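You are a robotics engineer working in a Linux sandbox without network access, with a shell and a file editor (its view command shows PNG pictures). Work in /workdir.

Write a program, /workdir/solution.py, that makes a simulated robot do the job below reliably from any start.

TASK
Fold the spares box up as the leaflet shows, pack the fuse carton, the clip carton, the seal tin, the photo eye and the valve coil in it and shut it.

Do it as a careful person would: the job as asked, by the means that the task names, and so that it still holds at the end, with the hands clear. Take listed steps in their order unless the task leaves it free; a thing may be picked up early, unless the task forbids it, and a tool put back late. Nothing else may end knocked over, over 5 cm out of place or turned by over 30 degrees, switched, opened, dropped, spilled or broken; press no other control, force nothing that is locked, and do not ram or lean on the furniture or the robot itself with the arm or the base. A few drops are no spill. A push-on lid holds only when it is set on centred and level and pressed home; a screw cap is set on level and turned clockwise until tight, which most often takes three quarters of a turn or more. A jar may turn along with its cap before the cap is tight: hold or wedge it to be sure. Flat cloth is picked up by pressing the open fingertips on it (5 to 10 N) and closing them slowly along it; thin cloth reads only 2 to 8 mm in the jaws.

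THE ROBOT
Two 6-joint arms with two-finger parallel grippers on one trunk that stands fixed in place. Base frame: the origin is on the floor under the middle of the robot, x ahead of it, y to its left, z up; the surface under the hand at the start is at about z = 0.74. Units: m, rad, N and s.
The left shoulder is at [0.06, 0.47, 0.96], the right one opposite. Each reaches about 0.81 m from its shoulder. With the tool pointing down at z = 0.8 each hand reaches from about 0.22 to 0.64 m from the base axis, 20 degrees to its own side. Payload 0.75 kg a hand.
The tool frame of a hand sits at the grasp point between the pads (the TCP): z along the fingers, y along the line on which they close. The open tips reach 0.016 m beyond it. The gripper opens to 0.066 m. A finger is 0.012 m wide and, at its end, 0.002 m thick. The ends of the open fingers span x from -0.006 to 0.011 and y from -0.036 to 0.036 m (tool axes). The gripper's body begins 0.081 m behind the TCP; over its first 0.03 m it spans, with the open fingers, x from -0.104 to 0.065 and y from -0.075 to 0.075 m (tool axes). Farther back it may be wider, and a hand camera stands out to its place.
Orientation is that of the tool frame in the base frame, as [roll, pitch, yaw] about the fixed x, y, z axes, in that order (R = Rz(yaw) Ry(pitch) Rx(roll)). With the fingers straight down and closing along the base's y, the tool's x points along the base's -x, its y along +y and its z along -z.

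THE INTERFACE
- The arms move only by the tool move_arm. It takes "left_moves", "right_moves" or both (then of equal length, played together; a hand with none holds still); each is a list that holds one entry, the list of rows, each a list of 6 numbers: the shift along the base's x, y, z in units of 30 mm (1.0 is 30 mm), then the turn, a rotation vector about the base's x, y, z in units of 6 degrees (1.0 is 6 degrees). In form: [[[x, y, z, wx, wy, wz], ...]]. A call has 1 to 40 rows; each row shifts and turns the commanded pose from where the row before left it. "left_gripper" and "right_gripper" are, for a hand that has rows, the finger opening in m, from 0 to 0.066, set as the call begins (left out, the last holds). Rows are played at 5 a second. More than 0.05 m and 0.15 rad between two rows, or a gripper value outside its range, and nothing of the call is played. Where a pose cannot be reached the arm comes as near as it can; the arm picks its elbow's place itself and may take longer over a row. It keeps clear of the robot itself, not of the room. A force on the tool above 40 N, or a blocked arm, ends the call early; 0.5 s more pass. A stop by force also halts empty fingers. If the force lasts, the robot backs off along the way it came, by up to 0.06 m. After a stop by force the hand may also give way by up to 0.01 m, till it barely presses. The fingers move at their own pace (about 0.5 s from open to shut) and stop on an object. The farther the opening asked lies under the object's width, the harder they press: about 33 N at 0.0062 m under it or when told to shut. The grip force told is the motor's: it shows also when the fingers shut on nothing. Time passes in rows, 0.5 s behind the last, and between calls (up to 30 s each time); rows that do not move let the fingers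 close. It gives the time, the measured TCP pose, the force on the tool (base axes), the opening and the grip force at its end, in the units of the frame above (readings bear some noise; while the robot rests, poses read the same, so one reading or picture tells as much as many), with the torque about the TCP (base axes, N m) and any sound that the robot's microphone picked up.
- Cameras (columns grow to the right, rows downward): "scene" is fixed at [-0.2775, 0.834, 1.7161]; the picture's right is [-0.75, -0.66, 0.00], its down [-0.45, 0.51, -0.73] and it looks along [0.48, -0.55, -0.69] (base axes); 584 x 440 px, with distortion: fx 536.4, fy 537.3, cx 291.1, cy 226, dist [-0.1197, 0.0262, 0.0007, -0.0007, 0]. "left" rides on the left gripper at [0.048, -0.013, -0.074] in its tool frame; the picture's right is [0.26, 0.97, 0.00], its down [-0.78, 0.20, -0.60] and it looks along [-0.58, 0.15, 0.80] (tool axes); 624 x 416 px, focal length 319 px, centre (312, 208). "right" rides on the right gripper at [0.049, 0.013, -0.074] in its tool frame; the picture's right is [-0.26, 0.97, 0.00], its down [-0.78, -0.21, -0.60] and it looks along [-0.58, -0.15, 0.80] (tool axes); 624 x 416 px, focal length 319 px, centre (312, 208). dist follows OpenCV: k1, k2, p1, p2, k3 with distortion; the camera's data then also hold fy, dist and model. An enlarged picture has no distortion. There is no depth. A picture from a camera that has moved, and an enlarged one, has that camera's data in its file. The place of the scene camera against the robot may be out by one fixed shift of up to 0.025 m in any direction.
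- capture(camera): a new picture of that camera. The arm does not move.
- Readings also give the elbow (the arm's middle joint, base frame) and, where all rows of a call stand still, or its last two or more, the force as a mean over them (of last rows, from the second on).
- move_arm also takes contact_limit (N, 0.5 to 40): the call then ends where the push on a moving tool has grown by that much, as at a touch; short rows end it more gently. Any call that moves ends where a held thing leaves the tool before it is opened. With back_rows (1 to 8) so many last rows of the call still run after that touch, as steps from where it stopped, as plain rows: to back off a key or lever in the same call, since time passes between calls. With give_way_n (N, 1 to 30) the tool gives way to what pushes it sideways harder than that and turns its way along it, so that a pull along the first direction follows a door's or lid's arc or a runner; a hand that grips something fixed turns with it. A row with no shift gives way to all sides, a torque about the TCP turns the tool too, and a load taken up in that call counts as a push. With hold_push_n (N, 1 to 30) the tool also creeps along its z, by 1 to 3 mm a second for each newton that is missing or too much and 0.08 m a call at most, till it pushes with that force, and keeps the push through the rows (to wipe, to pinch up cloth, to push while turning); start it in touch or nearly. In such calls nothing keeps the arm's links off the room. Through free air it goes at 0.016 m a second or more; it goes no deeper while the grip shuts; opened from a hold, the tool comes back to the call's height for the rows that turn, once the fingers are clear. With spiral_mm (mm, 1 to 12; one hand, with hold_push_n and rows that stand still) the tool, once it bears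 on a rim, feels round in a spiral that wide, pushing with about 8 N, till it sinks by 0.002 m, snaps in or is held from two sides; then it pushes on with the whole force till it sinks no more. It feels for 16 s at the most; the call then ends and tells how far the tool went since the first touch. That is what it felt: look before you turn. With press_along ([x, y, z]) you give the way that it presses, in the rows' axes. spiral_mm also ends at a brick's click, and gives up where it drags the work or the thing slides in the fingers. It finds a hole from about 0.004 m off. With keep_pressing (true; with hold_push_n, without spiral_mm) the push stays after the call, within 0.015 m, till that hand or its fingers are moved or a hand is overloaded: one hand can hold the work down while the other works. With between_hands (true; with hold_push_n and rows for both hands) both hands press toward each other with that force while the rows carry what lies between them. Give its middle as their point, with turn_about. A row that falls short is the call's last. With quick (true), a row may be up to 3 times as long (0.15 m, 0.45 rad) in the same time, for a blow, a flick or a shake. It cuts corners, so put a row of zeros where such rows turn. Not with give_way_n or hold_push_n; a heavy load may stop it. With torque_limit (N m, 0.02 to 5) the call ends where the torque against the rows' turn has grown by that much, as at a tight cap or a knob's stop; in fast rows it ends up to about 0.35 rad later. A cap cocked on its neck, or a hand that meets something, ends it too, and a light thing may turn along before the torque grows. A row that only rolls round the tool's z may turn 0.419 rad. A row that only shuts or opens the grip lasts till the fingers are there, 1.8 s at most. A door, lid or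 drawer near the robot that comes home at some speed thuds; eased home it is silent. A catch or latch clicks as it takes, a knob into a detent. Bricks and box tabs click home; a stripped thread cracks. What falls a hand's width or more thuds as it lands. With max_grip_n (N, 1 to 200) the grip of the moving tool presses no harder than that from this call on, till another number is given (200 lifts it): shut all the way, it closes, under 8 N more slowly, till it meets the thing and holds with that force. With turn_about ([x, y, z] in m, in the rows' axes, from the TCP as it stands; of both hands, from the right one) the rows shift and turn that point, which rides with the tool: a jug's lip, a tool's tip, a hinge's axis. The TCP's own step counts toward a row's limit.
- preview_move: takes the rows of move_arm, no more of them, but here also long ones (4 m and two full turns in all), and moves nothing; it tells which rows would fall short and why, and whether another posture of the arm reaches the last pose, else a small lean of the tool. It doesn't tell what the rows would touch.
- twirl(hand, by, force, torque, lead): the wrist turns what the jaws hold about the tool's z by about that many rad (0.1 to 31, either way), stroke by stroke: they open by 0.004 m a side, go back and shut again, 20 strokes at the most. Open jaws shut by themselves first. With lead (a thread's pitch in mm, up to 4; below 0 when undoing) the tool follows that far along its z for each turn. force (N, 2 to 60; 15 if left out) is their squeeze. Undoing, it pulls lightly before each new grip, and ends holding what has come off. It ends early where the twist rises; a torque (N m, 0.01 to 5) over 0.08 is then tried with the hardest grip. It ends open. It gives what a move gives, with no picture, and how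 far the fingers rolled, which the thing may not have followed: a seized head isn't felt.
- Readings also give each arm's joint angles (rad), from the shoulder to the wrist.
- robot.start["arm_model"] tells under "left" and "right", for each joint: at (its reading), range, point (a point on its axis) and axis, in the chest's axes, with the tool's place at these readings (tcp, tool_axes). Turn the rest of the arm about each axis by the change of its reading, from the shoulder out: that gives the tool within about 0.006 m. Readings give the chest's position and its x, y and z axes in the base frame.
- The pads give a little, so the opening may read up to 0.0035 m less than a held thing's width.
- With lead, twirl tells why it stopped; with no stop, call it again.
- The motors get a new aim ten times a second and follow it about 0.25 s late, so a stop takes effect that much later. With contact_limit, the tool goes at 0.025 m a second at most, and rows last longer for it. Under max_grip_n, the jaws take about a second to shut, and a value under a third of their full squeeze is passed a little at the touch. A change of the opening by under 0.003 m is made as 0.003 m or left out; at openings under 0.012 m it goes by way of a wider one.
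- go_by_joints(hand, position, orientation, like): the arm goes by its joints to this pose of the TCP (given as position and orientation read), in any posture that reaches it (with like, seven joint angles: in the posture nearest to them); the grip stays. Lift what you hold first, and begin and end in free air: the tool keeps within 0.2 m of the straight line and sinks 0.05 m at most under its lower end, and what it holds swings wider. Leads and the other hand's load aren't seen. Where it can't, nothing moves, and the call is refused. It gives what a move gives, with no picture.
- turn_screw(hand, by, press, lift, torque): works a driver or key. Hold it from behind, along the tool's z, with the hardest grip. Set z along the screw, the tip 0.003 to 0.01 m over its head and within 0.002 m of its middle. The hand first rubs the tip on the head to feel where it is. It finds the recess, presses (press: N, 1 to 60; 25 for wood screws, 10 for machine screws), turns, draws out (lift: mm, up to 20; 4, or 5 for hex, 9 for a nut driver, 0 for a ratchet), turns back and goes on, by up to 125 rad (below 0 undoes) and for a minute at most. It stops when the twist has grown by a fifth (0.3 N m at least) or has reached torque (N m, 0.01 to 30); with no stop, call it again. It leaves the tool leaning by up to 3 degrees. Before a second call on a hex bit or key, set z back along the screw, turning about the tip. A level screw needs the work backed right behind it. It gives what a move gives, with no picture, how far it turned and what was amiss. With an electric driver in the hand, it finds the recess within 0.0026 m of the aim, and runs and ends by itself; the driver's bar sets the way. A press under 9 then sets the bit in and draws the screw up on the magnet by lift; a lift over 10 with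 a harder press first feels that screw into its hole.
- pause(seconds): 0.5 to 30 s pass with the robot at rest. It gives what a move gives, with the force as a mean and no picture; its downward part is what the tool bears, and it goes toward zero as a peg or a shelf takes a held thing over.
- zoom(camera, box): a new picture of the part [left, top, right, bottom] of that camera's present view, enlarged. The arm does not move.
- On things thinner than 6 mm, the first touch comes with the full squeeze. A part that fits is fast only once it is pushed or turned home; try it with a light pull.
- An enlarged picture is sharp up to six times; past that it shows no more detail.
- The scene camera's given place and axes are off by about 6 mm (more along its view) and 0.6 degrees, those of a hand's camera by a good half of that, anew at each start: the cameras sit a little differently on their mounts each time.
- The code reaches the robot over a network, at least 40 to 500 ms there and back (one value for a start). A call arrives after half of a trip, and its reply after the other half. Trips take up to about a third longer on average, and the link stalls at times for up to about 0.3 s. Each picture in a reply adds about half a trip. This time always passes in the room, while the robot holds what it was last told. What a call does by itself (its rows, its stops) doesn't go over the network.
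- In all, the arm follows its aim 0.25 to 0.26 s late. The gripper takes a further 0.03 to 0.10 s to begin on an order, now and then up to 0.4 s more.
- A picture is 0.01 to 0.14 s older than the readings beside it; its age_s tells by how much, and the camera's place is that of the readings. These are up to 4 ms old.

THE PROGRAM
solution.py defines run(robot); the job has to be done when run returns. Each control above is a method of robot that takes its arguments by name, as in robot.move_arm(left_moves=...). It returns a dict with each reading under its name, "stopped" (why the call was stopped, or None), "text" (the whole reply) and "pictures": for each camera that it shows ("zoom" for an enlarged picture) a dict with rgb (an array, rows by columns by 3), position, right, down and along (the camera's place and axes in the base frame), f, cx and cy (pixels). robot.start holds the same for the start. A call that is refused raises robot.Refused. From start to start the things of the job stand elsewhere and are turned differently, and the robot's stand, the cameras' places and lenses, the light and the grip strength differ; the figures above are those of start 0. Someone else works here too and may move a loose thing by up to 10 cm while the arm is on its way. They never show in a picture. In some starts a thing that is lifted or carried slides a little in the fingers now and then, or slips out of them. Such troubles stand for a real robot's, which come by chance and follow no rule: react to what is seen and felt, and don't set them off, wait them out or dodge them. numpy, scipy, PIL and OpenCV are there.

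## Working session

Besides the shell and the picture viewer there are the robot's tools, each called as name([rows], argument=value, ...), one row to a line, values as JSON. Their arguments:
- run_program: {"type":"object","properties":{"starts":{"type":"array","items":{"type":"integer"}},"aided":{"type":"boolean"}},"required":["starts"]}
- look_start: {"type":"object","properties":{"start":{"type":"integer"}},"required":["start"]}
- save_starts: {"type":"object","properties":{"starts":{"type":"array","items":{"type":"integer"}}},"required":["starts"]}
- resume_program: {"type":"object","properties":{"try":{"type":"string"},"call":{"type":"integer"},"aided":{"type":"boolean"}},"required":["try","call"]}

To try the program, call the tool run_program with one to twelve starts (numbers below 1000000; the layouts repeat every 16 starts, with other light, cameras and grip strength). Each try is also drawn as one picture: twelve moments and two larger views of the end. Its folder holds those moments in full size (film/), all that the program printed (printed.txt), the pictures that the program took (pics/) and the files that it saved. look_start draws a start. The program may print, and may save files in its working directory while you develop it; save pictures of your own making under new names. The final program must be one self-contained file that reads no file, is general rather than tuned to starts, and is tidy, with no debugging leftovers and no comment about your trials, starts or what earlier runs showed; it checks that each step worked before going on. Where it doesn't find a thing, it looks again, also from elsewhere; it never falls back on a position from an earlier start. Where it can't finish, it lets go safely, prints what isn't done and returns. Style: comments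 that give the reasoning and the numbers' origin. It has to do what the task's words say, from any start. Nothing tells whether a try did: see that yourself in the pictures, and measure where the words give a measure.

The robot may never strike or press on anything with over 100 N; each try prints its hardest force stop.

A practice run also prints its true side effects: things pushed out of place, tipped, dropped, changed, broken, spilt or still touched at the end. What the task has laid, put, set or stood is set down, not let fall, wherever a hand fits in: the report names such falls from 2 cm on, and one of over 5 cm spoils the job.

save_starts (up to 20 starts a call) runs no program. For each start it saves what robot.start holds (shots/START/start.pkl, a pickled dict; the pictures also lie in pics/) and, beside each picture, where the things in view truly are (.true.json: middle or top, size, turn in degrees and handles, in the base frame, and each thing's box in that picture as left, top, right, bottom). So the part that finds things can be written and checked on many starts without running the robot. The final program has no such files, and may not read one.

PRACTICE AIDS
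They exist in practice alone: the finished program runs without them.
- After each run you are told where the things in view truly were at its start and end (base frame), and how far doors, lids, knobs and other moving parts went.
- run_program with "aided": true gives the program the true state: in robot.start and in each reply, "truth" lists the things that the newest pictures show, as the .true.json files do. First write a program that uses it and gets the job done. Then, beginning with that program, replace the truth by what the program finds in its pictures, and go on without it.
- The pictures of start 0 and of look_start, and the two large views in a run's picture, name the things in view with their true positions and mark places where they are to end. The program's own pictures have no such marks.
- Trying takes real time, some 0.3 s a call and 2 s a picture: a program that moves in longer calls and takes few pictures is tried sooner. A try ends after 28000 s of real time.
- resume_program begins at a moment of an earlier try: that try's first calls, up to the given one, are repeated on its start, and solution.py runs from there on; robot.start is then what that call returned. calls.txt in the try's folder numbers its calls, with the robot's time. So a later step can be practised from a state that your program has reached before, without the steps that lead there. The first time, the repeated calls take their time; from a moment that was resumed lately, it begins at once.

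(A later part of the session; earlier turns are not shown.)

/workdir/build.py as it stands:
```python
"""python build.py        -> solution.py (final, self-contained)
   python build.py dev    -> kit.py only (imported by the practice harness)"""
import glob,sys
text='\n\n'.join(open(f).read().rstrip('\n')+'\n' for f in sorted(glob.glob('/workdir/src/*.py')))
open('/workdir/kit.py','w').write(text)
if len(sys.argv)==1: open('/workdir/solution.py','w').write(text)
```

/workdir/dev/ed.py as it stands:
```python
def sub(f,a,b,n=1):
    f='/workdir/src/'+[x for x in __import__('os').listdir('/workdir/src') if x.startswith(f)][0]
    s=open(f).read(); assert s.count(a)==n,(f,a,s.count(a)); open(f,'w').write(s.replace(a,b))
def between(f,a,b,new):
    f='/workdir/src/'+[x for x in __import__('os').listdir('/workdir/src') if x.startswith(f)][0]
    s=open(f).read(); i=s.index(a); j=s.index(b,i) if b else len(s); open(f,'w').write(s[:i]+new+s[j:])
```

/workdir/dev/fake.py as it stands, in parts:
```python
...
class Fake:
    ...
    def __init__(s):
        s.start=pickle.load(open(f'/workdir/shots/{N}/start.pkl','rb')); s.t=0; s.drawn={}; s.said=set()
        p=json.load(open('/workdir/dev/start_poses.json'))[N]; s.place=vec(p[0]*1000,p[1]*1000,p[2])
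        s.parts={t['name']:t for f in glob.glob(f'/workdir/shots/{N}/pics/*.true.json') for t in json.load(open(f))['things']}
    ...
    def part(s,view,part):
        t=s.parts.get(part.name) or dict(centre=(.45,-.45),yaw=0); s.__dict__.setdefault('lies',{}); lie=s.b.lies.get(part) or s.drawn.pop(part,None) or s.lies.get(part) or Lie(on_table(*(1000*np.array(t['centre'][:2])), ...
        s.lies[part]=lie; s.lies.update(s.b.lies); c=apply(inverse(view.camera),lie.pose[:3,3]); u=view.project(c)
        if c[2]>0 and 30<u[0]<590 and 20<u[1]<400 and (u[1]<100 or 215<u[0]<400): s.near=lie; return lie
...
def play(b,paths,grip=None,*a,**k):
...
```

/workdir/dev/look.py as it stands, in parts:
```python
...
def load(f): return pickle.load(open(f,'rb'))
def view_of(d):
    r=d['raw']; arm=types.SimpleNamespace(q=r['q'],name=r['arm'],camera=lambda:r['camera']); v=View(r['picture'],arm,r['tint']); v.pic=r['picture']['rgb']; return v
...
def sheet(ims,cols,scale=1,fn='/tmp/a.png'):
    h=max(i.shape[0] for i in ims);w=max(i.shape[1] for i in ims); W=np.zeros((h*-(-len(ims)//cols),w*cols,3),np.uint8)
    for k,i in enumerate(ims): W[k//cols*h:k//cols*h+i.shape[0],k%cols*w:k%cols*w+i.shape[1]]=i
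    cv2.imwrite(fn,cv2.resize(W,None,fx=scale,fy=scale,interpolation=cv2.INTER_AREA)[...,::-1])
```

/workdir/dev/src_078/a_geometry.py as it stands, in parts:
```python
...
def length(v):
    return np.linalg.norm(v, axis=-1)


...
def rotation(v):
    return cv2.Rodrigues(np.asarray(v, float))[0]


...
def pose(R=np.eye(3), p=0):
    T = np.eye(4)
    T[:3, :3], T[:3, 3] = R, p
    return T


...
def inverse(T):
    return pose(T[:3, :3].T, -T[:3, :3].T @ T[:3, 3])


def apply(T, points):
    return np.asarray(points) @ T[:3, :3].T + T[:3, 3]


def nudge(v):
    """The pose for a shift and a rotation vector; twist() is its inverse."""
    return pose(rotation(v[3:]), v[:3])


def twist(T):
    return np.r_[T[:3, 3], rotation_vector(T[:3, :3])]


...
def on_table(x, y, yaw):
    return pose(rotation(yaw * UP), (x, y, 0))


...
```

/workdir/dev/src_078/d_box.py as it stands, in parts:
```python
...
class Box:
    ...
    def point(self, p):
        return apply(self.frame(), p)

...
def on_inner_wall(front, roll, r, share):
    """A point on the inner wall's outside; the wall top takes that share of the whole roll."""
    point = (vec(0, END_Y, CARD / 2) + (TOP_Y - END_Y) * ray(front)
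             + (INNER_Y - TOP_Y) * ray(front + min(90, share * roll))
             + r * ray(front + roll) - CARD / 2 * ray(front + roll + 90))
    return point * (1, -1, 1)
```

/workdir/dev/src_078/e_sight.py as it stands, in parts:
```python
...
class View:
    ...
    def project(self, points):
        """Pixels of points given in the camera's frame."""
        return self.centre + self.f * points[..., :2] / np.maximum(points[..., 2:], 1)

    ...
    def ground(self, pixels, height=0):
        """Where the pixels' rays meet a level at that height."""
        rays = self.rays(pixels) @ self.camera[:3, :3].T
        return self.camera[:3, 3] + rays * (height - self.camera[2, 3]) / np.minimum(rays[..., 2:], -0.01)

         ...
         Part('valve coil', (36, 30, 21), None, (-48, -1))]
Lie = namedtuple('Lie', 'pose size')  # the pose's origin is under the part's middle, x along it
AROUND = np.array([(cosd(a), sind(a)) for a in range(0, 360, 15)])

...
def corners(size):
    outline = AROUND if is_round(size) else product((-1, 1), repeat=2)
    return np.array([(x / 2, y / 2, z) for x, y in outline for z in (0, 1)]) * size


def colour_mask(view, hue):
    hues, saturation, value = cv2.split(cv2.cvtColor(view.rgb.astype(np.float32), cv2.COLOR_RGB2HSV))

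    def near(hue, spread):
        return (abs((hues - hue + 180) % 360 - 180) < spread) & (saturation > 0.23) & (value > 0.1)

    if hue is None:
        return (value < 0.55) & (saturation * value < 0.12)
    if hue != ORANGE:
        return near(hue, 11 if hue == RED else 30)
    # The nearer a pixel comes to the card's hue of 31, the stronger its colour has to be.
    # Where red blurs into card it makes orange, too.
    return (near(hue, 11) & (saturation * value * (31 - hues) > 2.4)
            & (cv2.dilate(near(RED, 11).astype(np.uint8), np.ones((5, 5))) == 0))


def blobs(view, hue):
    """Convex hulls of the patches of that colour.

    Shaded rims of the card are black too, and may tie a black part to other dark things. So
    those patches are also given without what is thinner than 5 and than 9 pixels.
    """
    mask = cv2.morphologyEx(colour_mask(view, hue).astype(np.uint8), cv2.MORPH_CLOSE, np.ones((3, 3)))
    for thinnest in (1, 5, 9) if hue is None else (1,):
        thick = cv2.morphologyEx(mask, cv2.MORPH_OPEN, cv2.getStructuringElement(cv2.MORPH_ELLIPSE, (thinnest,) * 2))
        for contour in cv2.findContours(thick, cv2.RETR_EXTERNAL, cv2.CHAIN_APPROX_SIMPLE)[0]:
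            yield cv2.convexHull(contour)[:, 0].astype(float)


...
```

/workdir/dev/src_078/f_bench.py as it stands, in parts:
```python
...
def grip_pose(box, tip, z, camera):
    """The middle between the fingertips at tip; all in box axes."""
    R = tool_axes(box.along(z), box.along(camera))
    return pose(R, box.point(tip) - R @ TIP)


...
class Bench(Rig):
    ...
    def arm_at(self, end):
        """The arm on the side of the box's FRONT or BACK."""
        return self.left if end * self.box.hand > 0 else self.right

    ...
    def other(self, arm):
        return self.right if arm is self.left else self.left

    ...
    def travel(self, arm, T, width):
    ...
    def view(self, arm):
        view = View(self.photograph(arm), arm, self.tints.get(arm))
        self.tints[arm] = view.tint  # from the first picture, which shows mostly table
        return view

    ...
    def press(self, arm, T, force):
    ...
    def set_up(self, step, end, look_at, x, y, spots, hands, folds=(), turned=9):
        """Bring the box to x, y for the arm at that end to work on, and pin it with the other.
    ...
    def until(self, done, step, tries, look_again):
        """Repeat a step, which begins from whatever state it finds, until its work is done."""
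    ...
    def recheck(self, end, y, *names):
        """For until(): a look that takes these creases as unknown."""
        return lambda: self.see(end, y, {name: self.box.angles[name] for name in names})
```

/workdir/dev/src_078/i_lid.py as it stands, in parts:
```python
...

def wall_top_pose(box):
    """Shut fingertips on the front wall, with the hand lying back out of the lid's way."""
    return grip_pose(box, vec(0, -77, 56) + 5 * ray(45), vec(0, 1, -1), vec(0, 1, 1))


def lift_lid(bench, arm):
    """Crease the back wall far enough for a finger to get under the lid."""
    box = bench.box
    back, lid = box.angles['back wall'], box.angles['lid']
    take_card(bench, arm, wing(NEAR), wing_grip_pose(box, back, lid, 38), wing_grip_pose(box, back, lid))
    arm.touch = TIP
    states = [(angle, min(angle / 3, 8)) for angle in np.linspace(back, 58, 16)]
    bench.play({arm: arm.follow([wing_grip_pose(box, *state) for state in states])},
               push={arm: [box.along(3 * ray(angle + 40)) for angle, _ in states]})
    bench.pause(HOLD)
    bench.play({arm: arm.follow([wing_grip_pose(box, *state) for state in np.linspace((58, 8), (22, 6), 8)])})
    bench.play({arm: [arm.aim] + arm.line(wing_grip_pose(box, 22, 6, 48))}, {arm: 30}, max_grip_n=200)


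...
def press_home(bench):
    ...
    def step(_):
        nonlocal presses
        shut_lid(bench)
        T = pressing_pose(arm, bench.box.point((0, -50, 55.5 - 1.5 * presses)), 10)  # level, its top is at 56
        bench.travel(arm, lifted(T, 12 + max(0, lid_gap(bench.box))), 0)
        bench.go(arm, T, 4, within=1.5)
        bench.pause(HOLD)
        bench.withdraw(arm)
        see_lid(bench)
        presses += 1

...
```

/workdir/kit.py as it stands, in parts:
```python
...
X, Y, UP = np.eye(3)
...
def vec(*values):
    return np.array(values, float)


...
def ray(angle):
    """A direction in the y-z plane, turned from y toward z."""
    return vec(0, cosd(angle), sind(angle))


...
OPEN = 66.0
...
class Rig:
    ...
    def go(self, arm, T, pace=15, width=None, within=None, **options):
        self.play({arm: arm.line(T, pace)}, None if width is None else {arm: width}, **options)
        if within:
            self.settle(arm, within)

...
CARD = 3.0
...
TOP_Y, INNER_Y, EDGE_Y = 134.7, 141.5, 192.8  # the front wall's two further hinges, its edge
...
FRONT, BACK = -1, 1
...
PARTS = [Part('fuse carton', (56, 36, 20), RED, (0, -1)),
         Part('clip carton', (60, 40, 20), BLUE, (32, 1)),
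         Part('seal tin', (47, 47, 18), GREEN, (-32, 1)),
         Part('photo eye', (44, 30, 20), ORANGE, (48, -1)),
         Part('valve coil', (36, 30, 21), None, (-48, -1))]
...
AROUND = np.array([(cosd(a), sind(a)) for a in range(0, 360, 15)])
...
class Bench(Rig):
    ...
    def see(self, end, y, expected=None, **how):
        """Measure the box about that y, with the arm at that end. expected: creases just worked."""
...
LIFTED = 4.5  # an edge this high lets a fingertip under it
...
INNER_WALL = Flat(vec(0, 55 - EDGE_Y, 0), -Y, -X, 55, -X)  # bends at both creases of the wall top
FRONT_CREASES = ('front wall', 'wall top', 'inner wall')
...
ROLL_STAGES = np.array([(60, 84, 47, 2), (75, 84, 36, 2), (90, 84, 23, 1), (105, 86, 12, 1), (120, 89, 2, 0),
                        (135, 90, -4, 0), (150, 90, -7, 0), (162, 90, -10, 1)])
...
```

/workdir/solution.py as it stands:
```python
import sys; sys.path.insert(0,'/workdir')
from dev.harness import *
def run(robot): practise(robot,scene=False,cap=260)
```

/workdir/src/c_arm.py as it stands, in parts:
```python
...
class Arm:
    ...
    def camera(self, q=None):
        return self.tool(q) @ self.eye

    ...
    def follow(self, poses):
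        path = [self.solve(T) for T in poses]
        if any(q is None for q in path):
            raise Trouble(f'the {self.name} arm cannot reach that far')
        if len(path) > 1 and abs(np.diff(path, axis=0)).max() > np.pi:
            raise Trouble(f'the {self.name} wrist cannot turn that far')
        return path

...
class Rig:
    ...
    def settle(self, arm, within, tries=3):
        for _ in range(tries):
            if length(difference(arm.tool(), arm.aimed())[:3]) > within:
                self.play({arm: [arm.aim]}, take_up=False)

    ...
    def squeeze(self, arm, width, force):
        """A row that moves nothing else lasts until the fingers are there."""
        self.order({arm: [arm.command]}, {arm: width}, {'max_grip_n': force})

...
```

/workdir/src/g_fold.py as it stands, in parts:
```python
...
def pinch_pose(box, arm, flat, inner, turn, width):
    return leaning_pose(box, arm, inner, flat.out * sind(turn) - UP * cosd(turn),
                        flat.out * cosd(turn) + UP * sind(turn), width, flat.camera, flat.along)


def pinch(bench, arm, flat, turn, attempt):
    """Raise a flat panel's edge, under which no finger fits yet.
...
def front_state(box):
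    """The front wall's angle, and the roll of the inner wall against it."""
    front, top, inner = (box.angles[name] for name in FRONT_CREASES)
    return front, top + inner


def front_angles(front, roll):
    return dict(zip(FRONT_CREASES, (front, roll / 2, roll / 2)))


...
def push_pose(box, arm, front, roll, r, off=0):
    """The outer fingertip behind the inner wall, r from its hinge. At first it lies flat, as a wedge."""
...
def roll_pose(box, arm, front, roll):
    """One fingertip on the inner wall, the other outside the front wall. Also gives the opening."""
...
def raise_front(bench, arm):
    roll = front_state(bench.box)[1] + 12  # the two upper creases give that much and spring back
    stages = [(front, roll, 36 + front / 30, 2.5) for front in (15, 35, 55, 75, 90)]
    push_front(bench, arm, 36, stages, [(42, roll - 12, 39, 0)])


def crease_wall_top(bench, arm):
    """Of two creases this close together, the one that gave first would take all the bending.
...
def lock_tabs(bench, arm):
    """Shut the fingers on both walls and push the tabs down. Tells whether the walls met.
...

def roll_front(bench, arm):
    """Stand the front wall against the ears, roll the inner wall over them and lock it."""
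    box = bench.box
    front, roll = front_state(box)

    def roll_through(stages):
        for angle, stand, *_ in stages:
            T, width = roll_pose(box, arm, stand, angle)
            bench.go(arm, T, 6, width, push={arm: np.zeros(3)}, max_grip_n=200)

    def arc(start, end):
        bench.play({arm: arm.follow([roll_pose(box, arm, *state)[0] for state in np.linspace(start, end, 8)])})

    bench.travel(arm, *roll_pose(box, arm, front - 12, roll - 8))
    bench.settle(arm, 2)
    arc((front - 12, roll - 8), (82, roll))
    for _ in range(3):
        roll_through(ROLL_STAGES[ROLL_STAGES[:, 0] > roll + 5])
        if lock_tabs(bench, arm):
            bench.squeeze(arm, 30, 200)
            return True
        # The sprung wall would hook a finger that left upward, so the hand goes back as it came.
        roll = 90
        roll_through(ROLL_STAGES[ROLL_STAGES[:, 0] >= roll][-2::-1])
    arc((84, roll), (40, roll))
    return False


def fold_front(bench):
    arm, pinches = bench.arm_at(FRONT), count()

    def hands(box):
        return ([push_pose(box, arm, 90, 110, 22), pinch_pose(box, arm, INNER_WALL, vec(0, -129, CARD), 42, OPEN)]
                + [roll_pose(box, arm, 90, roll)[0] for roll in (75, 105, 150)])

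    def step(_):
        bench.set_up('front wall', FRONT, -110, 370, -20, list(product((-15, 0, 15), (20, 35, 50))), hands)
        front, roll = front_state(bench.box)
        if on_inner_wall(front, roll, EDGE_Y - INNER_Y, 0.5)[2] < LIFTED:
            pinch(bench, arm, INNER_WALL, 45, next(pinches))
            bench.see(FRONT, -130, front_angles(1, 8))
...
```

```bash
cd /workdir && cat > /tmp/e2.py <<'EOF'
import sys; sys.path.insert(0,'/workdir/dev')
from ed import *
between('g',"def roll_front",None,'''def roll_front(bench, arm):
    """Stand the front wall against the ears and roll the inner wall over them. Tells whether it went home."""
    box, clicks = bench.box, bench.clicks
    front, roll = front_state(box)

    def roll_through(stages):
        for angle, stand, *_ in stages:
            T, width = roll_pose(box, arm, stand, angle)
            bench.go(arm, T, 6, width, push={arm: np.zeros(3)}, max_grip_n=200)

    def arc(start, end):
        bench.play({arm: arm.follow([roll_pose(box, arm, *state)[0] for state in np.linspace(start, end, 8)])})

    bench.travel(arm, *roll_pose(box, arm, front - 12, roll - 8))
    bench.settle(arm, 2)
    arc((front - 12, roll - 8), (82, roll))
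    for last in (False, False, True):
        roll_through(ROLL_STAGES[ROLL_STAGES[:, 0] > roll + 5])
        met = lock_tabs(bench, arm)
        if bench.clicks > clicks or met and last:
            bench.squeeze(arm, 50, 200)
            return True
        # The sprung wall would hook a finger that left upward, so the hand goes back as it came.
        roll = 90
        roll_through(ROLL_STAGES[ROLL_STAGES[:, 0] >= roll][-2::-1])
        if not bench.other(arm).load.any():  # no longer pinned, the box may have moved
            break
    arc((84, roll), (40, roll))
    return False


def wall_top_pose(box):
    """Shut fingertips on the front wall, with the hand lying back out of the lid's way."""
    return grip_pose(box, vec(0, -77, 56) + 5 * ray(45), vec(0, 1, -1), vec(0, 1, 1))


def fold_front(bench):
    arm, pinches, clicks, pressed = bench.arm_at(FRONT), count(), bench.clicks, False

    def hands(box):
        return ([push_pose(box, arm, 90, 110, 22), pinch_pose(box, arm, INNER_WALL, vec(0, -129, CARD), 42, OPEN)]
                + [roll_pose(box, arm, 90, roll)[0] for roll in (75, 105, 150)])

    def is_rolled():  # nothing but its tabs would keep the inner wall rolled this far
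        front, roll = front_state(bench.box)
        return front > 80 and roll > 160

    def step(_):
        nonlocal pressed
        bench.set_up('front wall', FRONT, -110, 370, -20, list(product((-15, 0, 15), (20, 35, 50))), hands)
        front, roll = front_state(bench.box)
        if is_rolled():  # the tabs are in their slots, but have not clicked
            bench.press(arm, wall_top_pose(bench.box), 22)
            pressed = True
            bench.see(FRONT, -80, front_angles(90, 180))
        elif on_inner_wall(front, roll, EDGE_Y - INNER_Y, 0.5)[2] < LIFTED:
            pinch(bench, arm, INNER_WALL, 45, next(pinches))
            bench.see(FRONT, -130, front_angles(1, 8))
        elif front < 35:
            raise_front(bench, arm)
            bench.see(FRONT, -110, front_angles(52, roll))
        elif roll < 58:
            crease_wall_top(bench, arm)
            bench.see(FRONT, -110, front_angles(52, 75))
        else:
            home = roll_front(bench, arm)
            bench.see(FRONT, -80, front_angles(90, 180) if home else front_angles(55, 105))

    bench.until(lambda: is_rolled() and (pressed or bench.clicks > clicks), step, 10,
                bench.recheck(FRONT, -100, *FRONT_CREASES))
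''')
between('i',"def wall_top_pose","def lift_lid","")
sub('i',"bench.box.point((0, -50, 55.5 - 1.5 * presses)), 10)  # level, its top is at 56","bench.box.point((0, -50, 53 - presses)), 10)  # level, its top is at 56")

# ---- 4. parts
sub('e',"""Lie = namedtuple('Lie', 'pose size')  # the pose's origin is under the part's middle, x along it
""","""# How a part lies. The pose's origin is in the middle of its underside, with x along it.
Lie = namedtuple('Lie', 'pose size propped', defaults=[False])
# A patch in a view: how far its outline reaches in each direction, where it is, a pixel's size there.
Blob = namedtuple('Blob', 'view outline middle pixel')
""")
sub('e',"""def colour_mask(""","""def middle_of(lie):
    return apply(lie.pose, lie.size[2] / 2 * UP)


def colour_mask(""")
between('e',"def blobs(",None,'''def blobs(view, part):
    """The patches of the part's colour and about its size that lie within reach.

    Shaded rims of the card are black too, and may tie a black part to other dark things. So
    those patches are also given without what is thinner than 5 and than 9 pixels.
    """
    long, broad, high = part.size
    mask = cv2.morphologyEx(colour_mask(view, part.hue).astype(np.uint8), cv2.MORPH_CLOSE, np.ones((3, 3)))
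    for thinnest in (1, 5, 9) if part.hue is None else (1,):
        thick = cv2.morphologyEx(mask, cv2.MORPH_OPEN, cv2.getStructuringElement(cv2.MORPH_ELLIPSE, (thinnest,) * 2))
        for contour in cv2.findContours(thick, cv2.RETR_EXTERNAL, cv2.CHAIN_APPROX_SIMPLE)[0]:
            rim = contour[:, 0].astype(float)
            middle = view.ground((rim.min(axis=0) + rim.max(axis=0)) / 2, high / 2)
            pixel = apply(inverse(view.camera), middle)[2] / view.f
            whole = 0 < rim.min() and (rim < view.size - 1).all()
            within_reach = 170 < middle[0] < 760 and abs(middle[1]) < 660
            if whole and within_reach and 0.8 * broad < np.ptp(rim, axis=0).max() * pixel < 2.2 * long:
                yield Blob(view, (rim @ AROUND.T).max(axis=0) + 0.5, middle, pixel)  # the rim joins pixels' middles


def overhang(blob, points):
    """How far the points reach beyond the blob in each direction."""
    pixels = blob.view.project(apply(inverse(blob.view.camera), points))
    return ((pixels @ AROUND.T).max(axis=0) - blob.outline) * blob.pixel


def measure_part(view, part):
    """How the part lies, from the blob whose outline fits its shape; or None."""
    long, broad, high = part.size
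    best, lie = 1.8, None  # a blurred edge is off by up to 1 mm; a partly hidden part by more
    # A part that has fallen may lie on its side; that has to fit clearly better.
    stances = ((part.size, 0), ((long, high, broad), 0.5))
    for blob, (size, handicap), yaw in product(blobs(view, part), stances, (0, 0.8, 1.6, 2.4)):
        points = corners(size)
        fit = least_squares(lambda x: overhang(blob, apply(on_table(*x), points)), (*blob.middle[:2], yaw),
                            x_scale=(1, 1, 0.05), ftol=1e-3, max_nfev=15)
        error = np.sqrt(np.mean(fit.fun ** 2)) + handicap
        if error < best:
            best, lie = error, Lie(on_table(*fit.x), size)
    return lie


def measure_propped(views, part):
    """How a part lies that has fallen against something; or None. That takes three views or more."""
    points = corners(part.size) - part.size[2] / 2 * UP
    patches = [found for view in views if (found := list(blobs(view, part)))]
    groups = {}
    for seed in sum(patches, []):  # a raised part seems to lie elsewhere from each side
        nearest = [min(found, key=lambda blob: length(blob.middle - seed.middle)) for found in patches]
        group = [blob for blob in nearest if length(blob.middle - seed.middle) < 50]
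        groups[tuple(map(id, group))] = group
    best, lie = 1.3, None
    for group in (group for group in groups.values() if len(group) >= 3):
        def misfit(x):  # card may hide some of the part, so reaching beyond a blob counts for less
            excess = np.concatenate([overhang(blob, apply(nudge(x), points)) for blob in group])
            return np.minimum(excess, np.sqrt(abs(excess)))

        middle = np.mean([blob.middle for blob in group], axis=0) + 15 * UP
        for yaw, tilt in product((0, 0.8, 1.6, 2.4), (0.8 * X, -0.8 * X, 0.8 * Y, -0.8 * Y)):
            fit = least_squares(misfit, twist(pose(rotation(yaw * UP) @ rotation(tilt), middle)),
                                x_scale=np.repeat((1, 0.05), 3), ftol=1e-3, max_nfev=25)
            error = np.sqrt(np.mean(fit.fun ** 2))
            if error < best and 5 < fit.x[2] < 90:
                best, lie = error, Lie(nudge(fit.x) @ pose(p=-part.size[2] / 2 * UP), part.size, True)
    return lie
''')
EOF
python /tmp/e2.py; python build.py dev; cat dev/look.py dev/parts2.py dev/fake.py; ls runs/078_start54/data | sed -n '/^66/,/^72/p' | tr '\n' ' '
```

```text
"""offline helpers for saved views"""
import sys,glob,pickle,types; sys.path.insert(0,'/workdir')
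import numpy as np, kit
from kit import *
np.set_printoptions(linewidth=220,suppress=True,legacy='1.25')
def load(f): return pickle.load(open(f,'rb'))
def view_of(d):
    r=d['raw']; arm=types.SimpleNamespace(q=r['q'],name=r['arm'],camera=lambda:r['camera']); v=View(r['picture'],arm,r['tint']); v.pic=r['picture']['rgb']; return v
def draw(v,frames=None,S=1,label=''):
    im=cv2.resize((255*(v.pic/255.)**0.85).astype(np.uint8),None,fx=S,fy=S,interpolation=cv2.INTER_CUBIC)
    if frames is not None:
        e=Edges(v,frames); off,st,known=e.match(3); a=st/(1+(off/2.5)**4)
        for p,o,g,k in zip(e.pixels,e.outline,a,known):
            c=(255,255,0) if not k else ((0,255,0) if o else (0,255,255)) if g>0.4 else ((255,0,0) if o else (255,0,255))
            cv2.circle(im,tuple(np.rint((p+.5)*S-.5).astype(int).tolist()),1,c,-1)
    cv2.putText(im,label,(4,im.shape[0]-8),0,0.55,(255,255,255),2); return im
def sheet(ims,cols,scale=1,fn='/tmp/a.png'):
    h=max(i.shape[0] for i in ims);w=max(i.shape[1] for i in ims); W=np.zeros((h*-(-len(ims)//cols),w*cols,3),np.uint8)
    for k,i in enumerate(ims): W[k//cols*h:k//cols*h+i.shape[0],k%cols*w:k%cols*w+i.shape[1]]=i
    cv2.imwrite(fn,cv2.resize(W,None,fx=scale,fy=scale,interpolation=cv2.INTER_AREA)[...,::-1])
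"""found / error / false positives of measure_part over saved views: python dev/parts2.py RUN.. """
import sys; sys.path.insert(0,'/workdir')
from dev.look import *
import collections, multiprocessing as mp
def one(f):
    d=load(f); out=[]
    if d['step']=='find the blank': return out
    v=view_of(d)
    for p in PARTS:
        t=d['truth'].get(p.name); lie=measure_part(v,p)
        inview=False
        if t:
            T=on_table(*(1000*np.array(t['centre'][:2])+d['gauge'][:2]),np.radians(t['yaw'])); u=v.project(apply(inverse(v.camera)@T,corners(p.size)))
            inview=not((u<3).any() or (u>v.size-3).any())
        e=np.nan if not(lie and t) else length(lie.pose[:2,3]-T[:2,3])
        out.append((p.name,f,inview,lie is not None,e,bool(lie and lie.size!=p.size)))
    return out
if __name__=='__main__':
    fs=sorted(sum([glob.glob('runs/%s*/data/*view.pkl'%r) for r in sys.argv[2:]],[]))
    with mp.Pool(8) as P: R=sum(P.map(one,fs,8),[])
    pickle.dump(R,open('/tmp/%s.pkl'%sys.argv[1],'wb'))
    for p in PARTS:
        r=[x for x in R if x[0]==p.name]; e=np.array([x[4] for x in r if x[3] and x[4]==x[4]])
        print(p.name,'in view',sum(x[2] for x in r),'found',len(e),'err med/95/max',np.percentile(e,[50,95,100]).round(1),'>8mm',(e>8).sum(),'no truth',sum(x[3] and x[4]!=x[4] for x in r),'on side',sum(x[5] for x in r))
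"""kinematic dry run: python dev/fake.py START [first last]"""
import sys,os,json,glob,shutil; sys.path.insert(0,'/workdir'); N=int(sys.argv[1])
d='/tmp/fake%d'%N; shutil.rmtree(d,ignore_errors=True); os.makedirs(d); os.chdir(d)
from dev.harness import *
import dev.harness as H
class Fake:
    Refused=ValueError
    def __init__(s):
        s.start=pickle.load(open(f'/workdir/shots/{N}/start.pkl','rb')); s.t=0; s.drawn={}; s.said=set()
        p=json.load(open('/workdir/dev/start_poses.json'))[N]; s.place=vec(p[0]*1000,p[1]*1000,p[2])
        s.parts={t['name']:t for f in glob.glob(f'/workdir/shots/{N}/pics/*.true.json') for t in json.load(open(f))['things']}
    def adopt(s,b): s.b=b; s.w={a.name:a.width for a in b.arms}
    def part(s,view,part):
        t=s.parts.get(part.name) or dict(centre=(.45,-.45),yaw=0); s.__dict__.setdefault('lies',{}); lie=s.b.lies.get(part) or s.drawn.pop(part,None) or s.lies.get(part) or Lie(on_table(*(1000*np.array(t['centre'][:2])),np.radians(t['yaw'])),part.size)
        s.lies[part]=lie; s.lies.update(s.b.lies); c=apply(inverse(view.camera),lie.pose[:3,3]); u=view.project(c)
        if c[2]>0 and 30<u[0]<590 and 20<u[1]<400 and (u[1]<100 or 215<u[0]<400): s.near=lie; return lie
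    def reply(s):
        r={'stopped':None,'text':'','clock':round(s.t,1),'pictures':s.start['pictures']}
        if sys._getframe(1).f_code.co_name=='move_arm' and any(f.name=='roll_front' for f in traceback.extract_stack()): r['heard']='click'
        for a in s.b.arms:
            r[a.name+'_joint angles']=np.insert(a.aim,2,0); r[a.name+'_gripper_width']=s.w[a.name]/1000; r[a.name+'_force']=[0,0,-a.push[2]]; r[a.name+'_grip_force']=20
        return r
    def warn(s,what,v):
        st=[f.name for f in traceback.extract_stack() if f.filename.endswith('kit.py') and f.name not in('send','play','go','squeeze','until','step','<lambda>','settle')]
        key=(S['step'],what,st[-1])
        if key not in s.said: s.said.add(key); print('  !!',S['n'],S['step'],'>'.join(st[-2:]),what,np.round(v,1))
    def move_arm(s,**k):
        for a in s.b.arms:
            if a.name+'_gripper' in k:
                w=1000*k[a.name+'_gripper']; f=k.get('max_grip_n',200)
                if any(f.name=='pinch' for f in traceback.extract_stack()): w+=12*(f<20)
                elif any(f.name=='take_card' for f in traceback.extract_stack()): w=max(w,2)
                elif f==GRIP_FORCE and w==0: w=min(s.b.lies.values(),key=lambda l:length(l.pose[:3,3]-a.aimed()[:3,3])).size[1]-1
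                s.w[a.name]=w
            if a.name+'_moves' in k: n=len(k[a.name+'_moves'][0])
        s.t+=0.2*n+0.6; return s.reply()
    def pause(s,seconds): s.t+=seconds; return s.reply()
    def capture(s,**k): return s.reply()
    zoom=capture
f=Fake()
_play=Rig.play
def play(b,paths,grip=None,*a,**k):
    rows=max(map(len,paths.values())); st=[x.name for x in traceback.extract_stack()]; free=any(n in st for n in('travel','withdraw','move_part'))
    for i in range(rows):
        T={m:m.tool(paths[m][min(i,len(paths[m])-1)]) if m in paths else m.aimed() for m in b.arms}; w={m:(grip or {}).get(m,m.width) for m in b.arms}
        g=clearance(T[b.left],w[b.left],hand_points(T[b.right],w[b.right]))
        if g<0: f.warn('hands',g)
        for m in paths:
            P=hand_points(T[m],w[m]); e=m.ease(T[m],18 if k.get('push') else 0); q=paths[m][min(i,len(paths[m])-1)]
            if e<-4: f.warn('ease '+m.name,[e,m.span(T[m]),*np.degrees(q[3:])])
            if P[P[:,2]<100,0].min(initial=999)<170: f.warn('platform',P[:,0].min())
            if P[:256,2].min()<5 or P[:,2].min()<-2: f.warn('table',P[:,2].min())
            if (P[:,0]-0.4*P[:,2]).max()>555 and abs(T[m][1,3])<330: f.warn('leaflet?',(P[:,0]-0.4*P[:,2]).max())
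            if free and b.box and i>2:
                C=b.box.cloud(); g=clearance(T[m],w[m],C[C[:,2]>4])
                if g<1: f.warn('box',g)
    return _play(b,paths,grip,*a,**k)
Rig.play=play
_pp=kit.roomiest_press
def pp(arm,points,shift,C):
    T=_pp(arm,points,shift,C)
    if T is None: print('   no pin',S['step'],shift.round()); return T
    if 'v' in sys.argv[-1]: print('   pin',S['step'],apply(inverse(S['bench'].box.frame()),apply(T,TIP)+shift).round(),'tilt %.0f ease %.0f gap %.0f'%(np.degrees(np.arccos(-T[2,2])),arm.ease(T),clearance(T,0,C)))
    return T
kit.roomiest_press=pp
kit.search_box=lambda view,box,yaws:[min([f.place,f.place+(0,0,np.pi)],key=lambda p:abs(wrapped(p[2]-np.mean(yaws))))]
kit.shows_table=lambda view,p:True
_fp=kit.find_part
def fp(b,part):
    if part in b.lies: f.drawn[part]=b.lies[part]
    _fp(b,part)
kit.find_part=fp
t=time.time(); practise(f,None,0,int(sys.argv[2]) if len(sys.argv)>2 and sys.argv[2]!='v' else 99); print('sim %.0f s, cpu %.1f s'%(f.t,time.time()-t)); os.system('grep TROUBLE log.txt | head -5')
663_box.pkl 663_view.pkl 668_view.pkl 671_view.pkl 674_view.pkl 677_view.pkl 680_view.pkl 683_view.pkl 686_view.pkl 689_view.pkl 692_view.pkl 695_view.pkl 698_view.pkl 701_view.pkl 704_view.pkl 707_view.pkl 710_view.pkl 713_view.pkl 716_view.pkl 719_view.pkl 722_view.pkl 
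```

```bash
cd /workdir && cat > /tmp/t1.py <<'EOF'
import sys,time; sys.path.insert(0,'/workdir')
from dev.look import *
fs=sorted(glob.glob('runs/078_start54/data/*view.pkl')); fs=[f for f in fs if int(f.split('/')[-1][:3])>=664]
part=PARTS[1]; vs=[]
for f in fs:
    d=load(f); v=view_of(d); bl=list(blobs(v,part))
    if bl: vs.append(v); print(f[-12:],v.arm.name,v.camera[:3,3].round(),[b.middle.round() for b in bl], bool(measure_part(v,part))); t=d['truth'].get(part.name) or t; g=d['gauge']
print(t,g)
for sel in (vs[:3],vs[:5],vs[1:4],vs[3:8],vs):
    t0=time.time(); l=measure_propped(sel,part)
    print(len(sel),'%.1fs'%(time.time()-t0), l and (middle_of(l).round(1), np.degrees(np.arccos(abs(l.pose[2,2]))).round(), l.pose[:3,:3].round(2).T.tolist()))
EOF
python /tmp/t1.py
```

```text
668_view.pkl left [302. 242. 306.] [array([474., 286.,  10.])] False
671_view.pkl left [384. 319. 305.] [array([465., 275.,  10.])] False
674_view.pkl left [247. 141. 302.] [array([470., 306.,  10.])] False
677_view.pkl left [222. 369. 305.] [array([481., 271.,  10.])] False
680_view.pkl left [187. 320. 322.] [array([484., 275.,  10.])] False
698_view.pkl right [ 385. -318.  296.] [array([ 735., -613.,   10.])] False
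713_view.pkl left [303. 241. 301.] [array([473., 286.,  10.])] False
716_view.pkl left [308. 162. 301.] [array([473., 293.,  10.])] False
719_view.pkl left [344. 314. 304.] [array([468., 277.,  10.])] False
722_view.pkl left [382. 320. 301.] [array([464., 275.,  10.])] False
725_view.pkl left [397. 236. 302.] [array([464., 286.,  10.])] False
728_view.pkl left [416. 394. 303.] [array([462., 269.,  10.])] False
731_view.pkl left [244. 141. 302.] [array([469., 305.,  10.])] False
734_view.pkl left [244.  59. 305.] [array([488., 300.,  10.])] False
737_view.pkl left [293. 211. 299.] [array([476., 291.,  10.])] False
740_view.pkl left [223. 370. 305.] [array([481., 270.,  10.])] False
743_view.pkl left [237. 286. 301.] [array([468., 288.,  10.])] False
746_view.pkl left [256. 445. 301.] [array([480., 262.,  10.])] False
749_view.pkl left [187. 320. 321.] [array([486., 275.,  10.])] False
752_view.pkl left [190. 272. 325.] [array([483., 281.,  10.])] False
755_view.pkl left [176. 406. 303.] [array([494., 265.,  10.])] False
773_view.pkl left [444. 558. 303.] [array([457., 254.,  10.])] False
782_view.pkl left [202. 564. 303.] [array([487., 248.,  10.])] False
788_view.pkl right [ 295. -211.  297.] [array([565., 601.,  10.]), array([482., 340.,  10.])] False
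803_view.pkl right [ 384. -321.  298.] [array([ 734., -613.,   10.])] False
815_view.pkl right [ 181. -406.  297.] [array([498., 366.,  10.])] False
{'name': 'clip carton', 'centre': [0.456, 0.279, 0.776], 'size': [0.06, 0.04, 0.02], 'yaw': -176.0, 'tilt': 62, 'foot_top_z': [0.74, 0.813]} [6.52636577 2.0527616  0.0049513 ]
3 0.1s None
5 0.2s None
3 0.1s None
5 0.1s (array([461.7, 280.8,  34.5]), 63.0, [[0.72, 0.05, -0.69], [-0.58, 0.6, -0.56], [0.39, 0.8, 0.46]])
26 4.0s (array([461. , 280.9,  35.8]), 63.0, [[0.72, 0.05, -0.69], [-0.57, 0.6, -0.56], [0.39, 0.8, 0.46]])
```

```bash
cd /workdir && cat >> /tmp/t1.py <<'EOF'
L=l; pts=apply(L.pose,corners(part.size)); ims=[]
for v in vs[:6]:
    b=min(blobs(v,part),key=lambda b:length(b.middle-middle_of(L))); print(overhang(b,pts).round().astype(int))
    im=cv2.resize(v.pic,None,fx=4,fy=4,interpolation=cv2.INTER_CUBIC); u=(v.project(apply(inverse(v.camera),pts))+.5)*4-.5
    cv2.polylines(im,[cv2.convexHull(u.round().astype(np.int32))],True,(255,255,0),1); c=u.mean(0).astype(int); ims.append(im[max(0,c[1]-200):c[1]+200,max(0,c[0]-200):c[0]+200])
sheet(ims,3,0.8)
EOF
python /tmp/t1.py | tail -6
```

```text
[ 2  1 -1 -1  0  0 -1 -1 -1 -1  0  0  0 -1 -1 -1  0  1  2  1  1  1  1  2]
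[-2 -1 -1 -1  0  0  0  0  0  0  0  0  1  1  1  1  1  1  2  1  0 -1  0 -1]
[ 0  0 -1  1  4  7 14 22 27 29 30 28 24 18  9  3  2  0  0  0 -1 -1  0  0]
[ 0  1  1  0  1  1  1  1  1  0  1  2  2  1  0 -1 -1  0  0 -1 -1 -1  0  0]
[ 1  0  0  0  0  0  0  1  0  0  0  1  1  0 -1 -1  0  0  1  0 -1 -1  0  1]
[ 1437  1242   975   647   274   -94  -416  -717  -962 -1139 -1238 -1253 -1183 -1032  -803  -513  -189   189   577   918  1206  1414  1526  1534]
```

View /tmp/a.png

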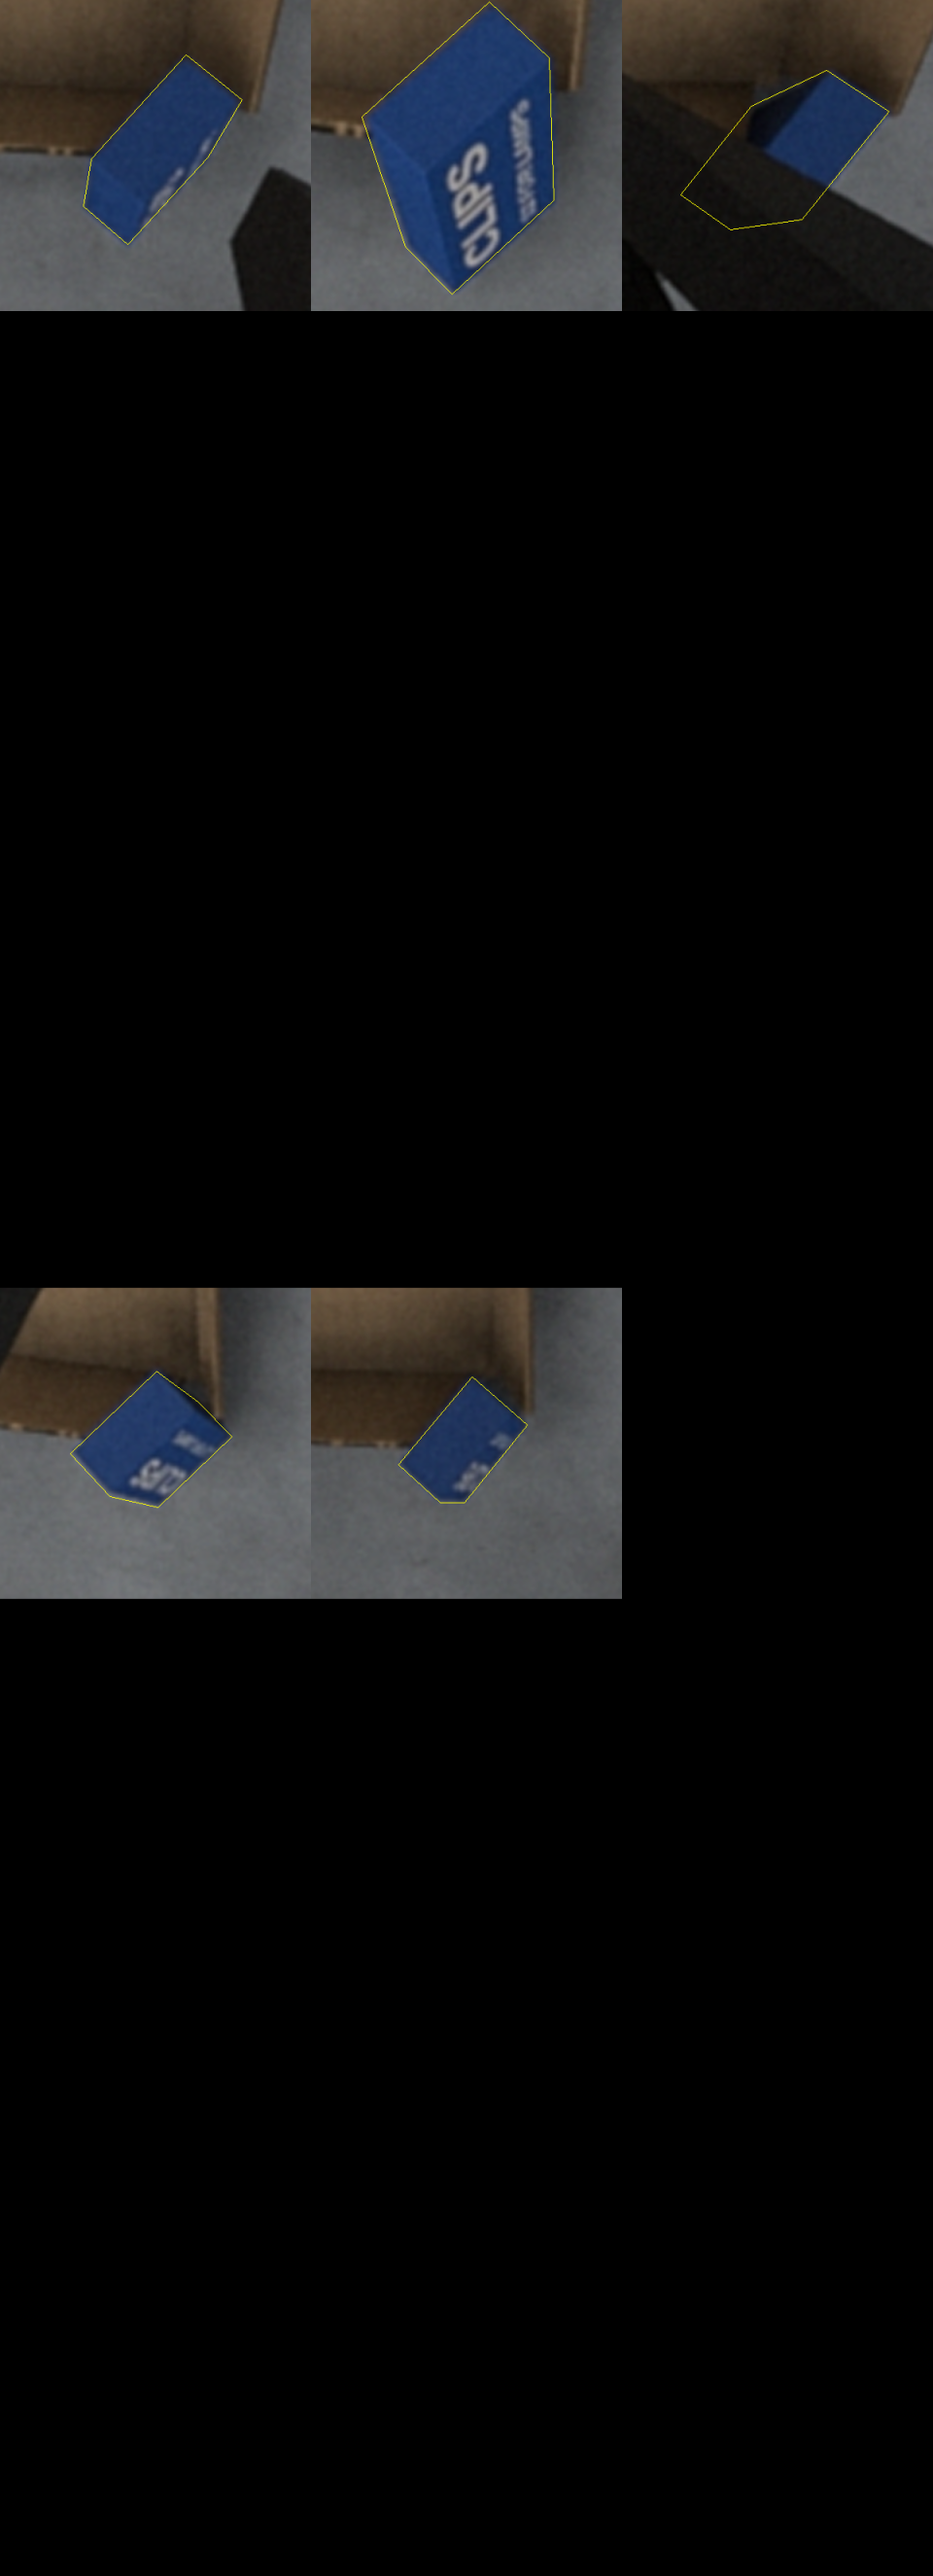

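```bash
cd /workdir && cat > /tmp/e3.py <<'EOF'
import sys; sys.path.insert(0,'/workdir/dev')
from ed import *
sub('e',"""        def misfit(x):  # card may hide some of the part, so reaching beyond a blob counts for less
""","""        def misfit(x):  # some of the part may be hidden, so reaching beyond a blob counts as 2 mm at most
""")
sub('e',"np.minimum(excess, np.sqrt(abs(excess)))","np.minimum(excess, 2 * np.tanh(excess / 2))")
EOF
python /tmp/e3.py; python build.py dev; python /tmp/t1.py | grep -E "^[0-9]+ [0-9.]+s"
cat > /tmp/t2.py <<'EOF'
import sys,time; sys.path.insert(0,'/workdir')
from dev.look import *
import multiprocessing as mp
def one(a):
    fs=a; ds=[load(f) for f in fs]; vs=[view_of(d) for d in ds]; out=[]
    for p in PARTS:
        t0=time.time(); l=measure_propped(vs,p); dt=time.time()-t0
        ts=[d['truth'].get(p.name) for d in ds if d['truth'].get(p.name)]
        if l:
            e=min([length(middle_of(l)[:2]-1000*np.array(t['centre'][:2])-ds[0]['gauge'][:2]) for t in ts],default=999)
            out.append((p.name,fs[0],e,middle_of(l).round(),np.degrees(np.arccos(min(1,abs(l.pose[2,2])))),dt))
        else: out.append((p.name,fs[0],None,None,None,dt))
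    return out
if __name__=='__main__':
    G=[]
    for r in sorted(glob.glob('runs/078_start*')):
        fs=sorted(glob.glob(r+'/data/*view.pkl'))[20:]
        G+=[fs[k:k+5] for k in range(0,len(fs)-4,5)]
    with mp.Pool(8) as P: R=sum(P.map(one,G),[])
    for p in PARTS:
        r=[x for x in R if x[0]==p.name]; f=[x for x in r if x[2] is not None]
        print(p.name,len(r),'found',len(f),'err',np.percentile([x[2] for x in f],[50,90]).round(1),'tilt',np.percentile([x[4] for x in f],[50,90]).round(),'max t %.1f'%max(x[5] for x in r),'bad',[(x[1][9:-9],round(x[2]),x[3].tolist()) for x in f if x[2]>8][:8])
EOF
time python /tmp/t2.py
```

```text
3 0.1s None
5 0.2s (array([461.6, 281.2,  34.9]), 62.0, [[0.73, 0.04, -0.69], [-0.56, 0.61, -0.56], [0.39, 0.79, 0.47]])
3 0.1s None
5 0.2s (array([461.2, 281. ,  35.4]), 54.0, [[0.75, 0.11, -0.65], [-0.52, 0.71, -0.47], [0.41, 0.69, 0.59]])
26 3.9s (array([461.1, 280.9,  35.7]), 63.0, [[0.72, 0.05, -0.69], [-0.57, 0.6, -0.56], [0.39, 0.8, 0.46]])
fuse carton 185 found 43 err [1.8 7.8] tilt [ 6. 41.] max t 1.4 bad [('start54/data/482', 36, [407.0, -423.0, 24.0]), ('start56/data/418', 9, [521.0, -393.0, 6.0]), ('start56/data/713', 8, [518.0, -393.0, 8.0]), ('start57/data/508', 12, [322.0, -356.0, 15.0]), ('start58/data/525', 14, [656.0, -289.0, 6.0])]
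clip carton 185 found 46 err [ 3.  10.7] tilt [ 5. 49.] max t 1.8 bad [('start51/data/169', 9, [548.0, 422.0, 6.0]), ('start51/data/343', 9, [548.0, 422.0, 7.0]), ('start52/data/641', 10, [486.0, 381.0, 7.0]), ('start54/data/318', 76, [471.0, 352.0, 42.0]), ('start54/data/387', 11, [484.0, 438.0, 5.0]), ('start57/data/166', 12, [486.0, 419.0, 14.0]), ('start57/data/407', 15, [485.0, 416.0, 15.0]), ('start58/data/126', 34, [358.0, 474.0, 24.0])]
seal tin 185 found 28 err [1.4 3.9] tilt [ 2. 18.] max t 1.7 bad [('start57/data/508', 9, [400.0, -438.0, 6.0])]
photo eye 185 found 32 err [ 5.1 50.6] tilt [11. 41.] max t 1.4 bad [('start44/data/541', 49, [397.0, -414.0, 32.0]), ('start52/data/242', 67, [473.0, -364.0, 37.0]), ('start52/data/461', 33, [481.0, -397.0, 23.0]), ('start53/data/609', 115, [467.0, -256.0, 57.0]), ('start54/data/482', 128, [395.0, -241.0, 66.0]), ('start55/data/327', 47, [292.0, -300.0, 30.0]), ('start56/data/418', 39, [280.0, -521.0, 23.0]), ('start57/data/508', 11, [490.0, -357.0, 15.0])]
valve coil 185 found 26 err [ 5.3 25.7] tilt [24. 45.] max t 8.7 bad [('start44/data/210', 15, [482.0, 413.0, 16.0]), ('start52/data/405', 512, [342.0, -139.0, 62.0]), ('start56/data/307', 31, [480.0, 402.0, 25.0]), ('start58/data/126', 22, [509.0, 421.0, 20.0]), ('start58/data/301', 29, [509.0, 415.0, 22.0]), ('start59/data/196', 16, [490.0, 479.0, 5.0]), ('start60/data/344', 17, [485.0, 411.0, 18.0])]
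real	1m0.338s
user	1m47.691s
sys	0m8.844s
```

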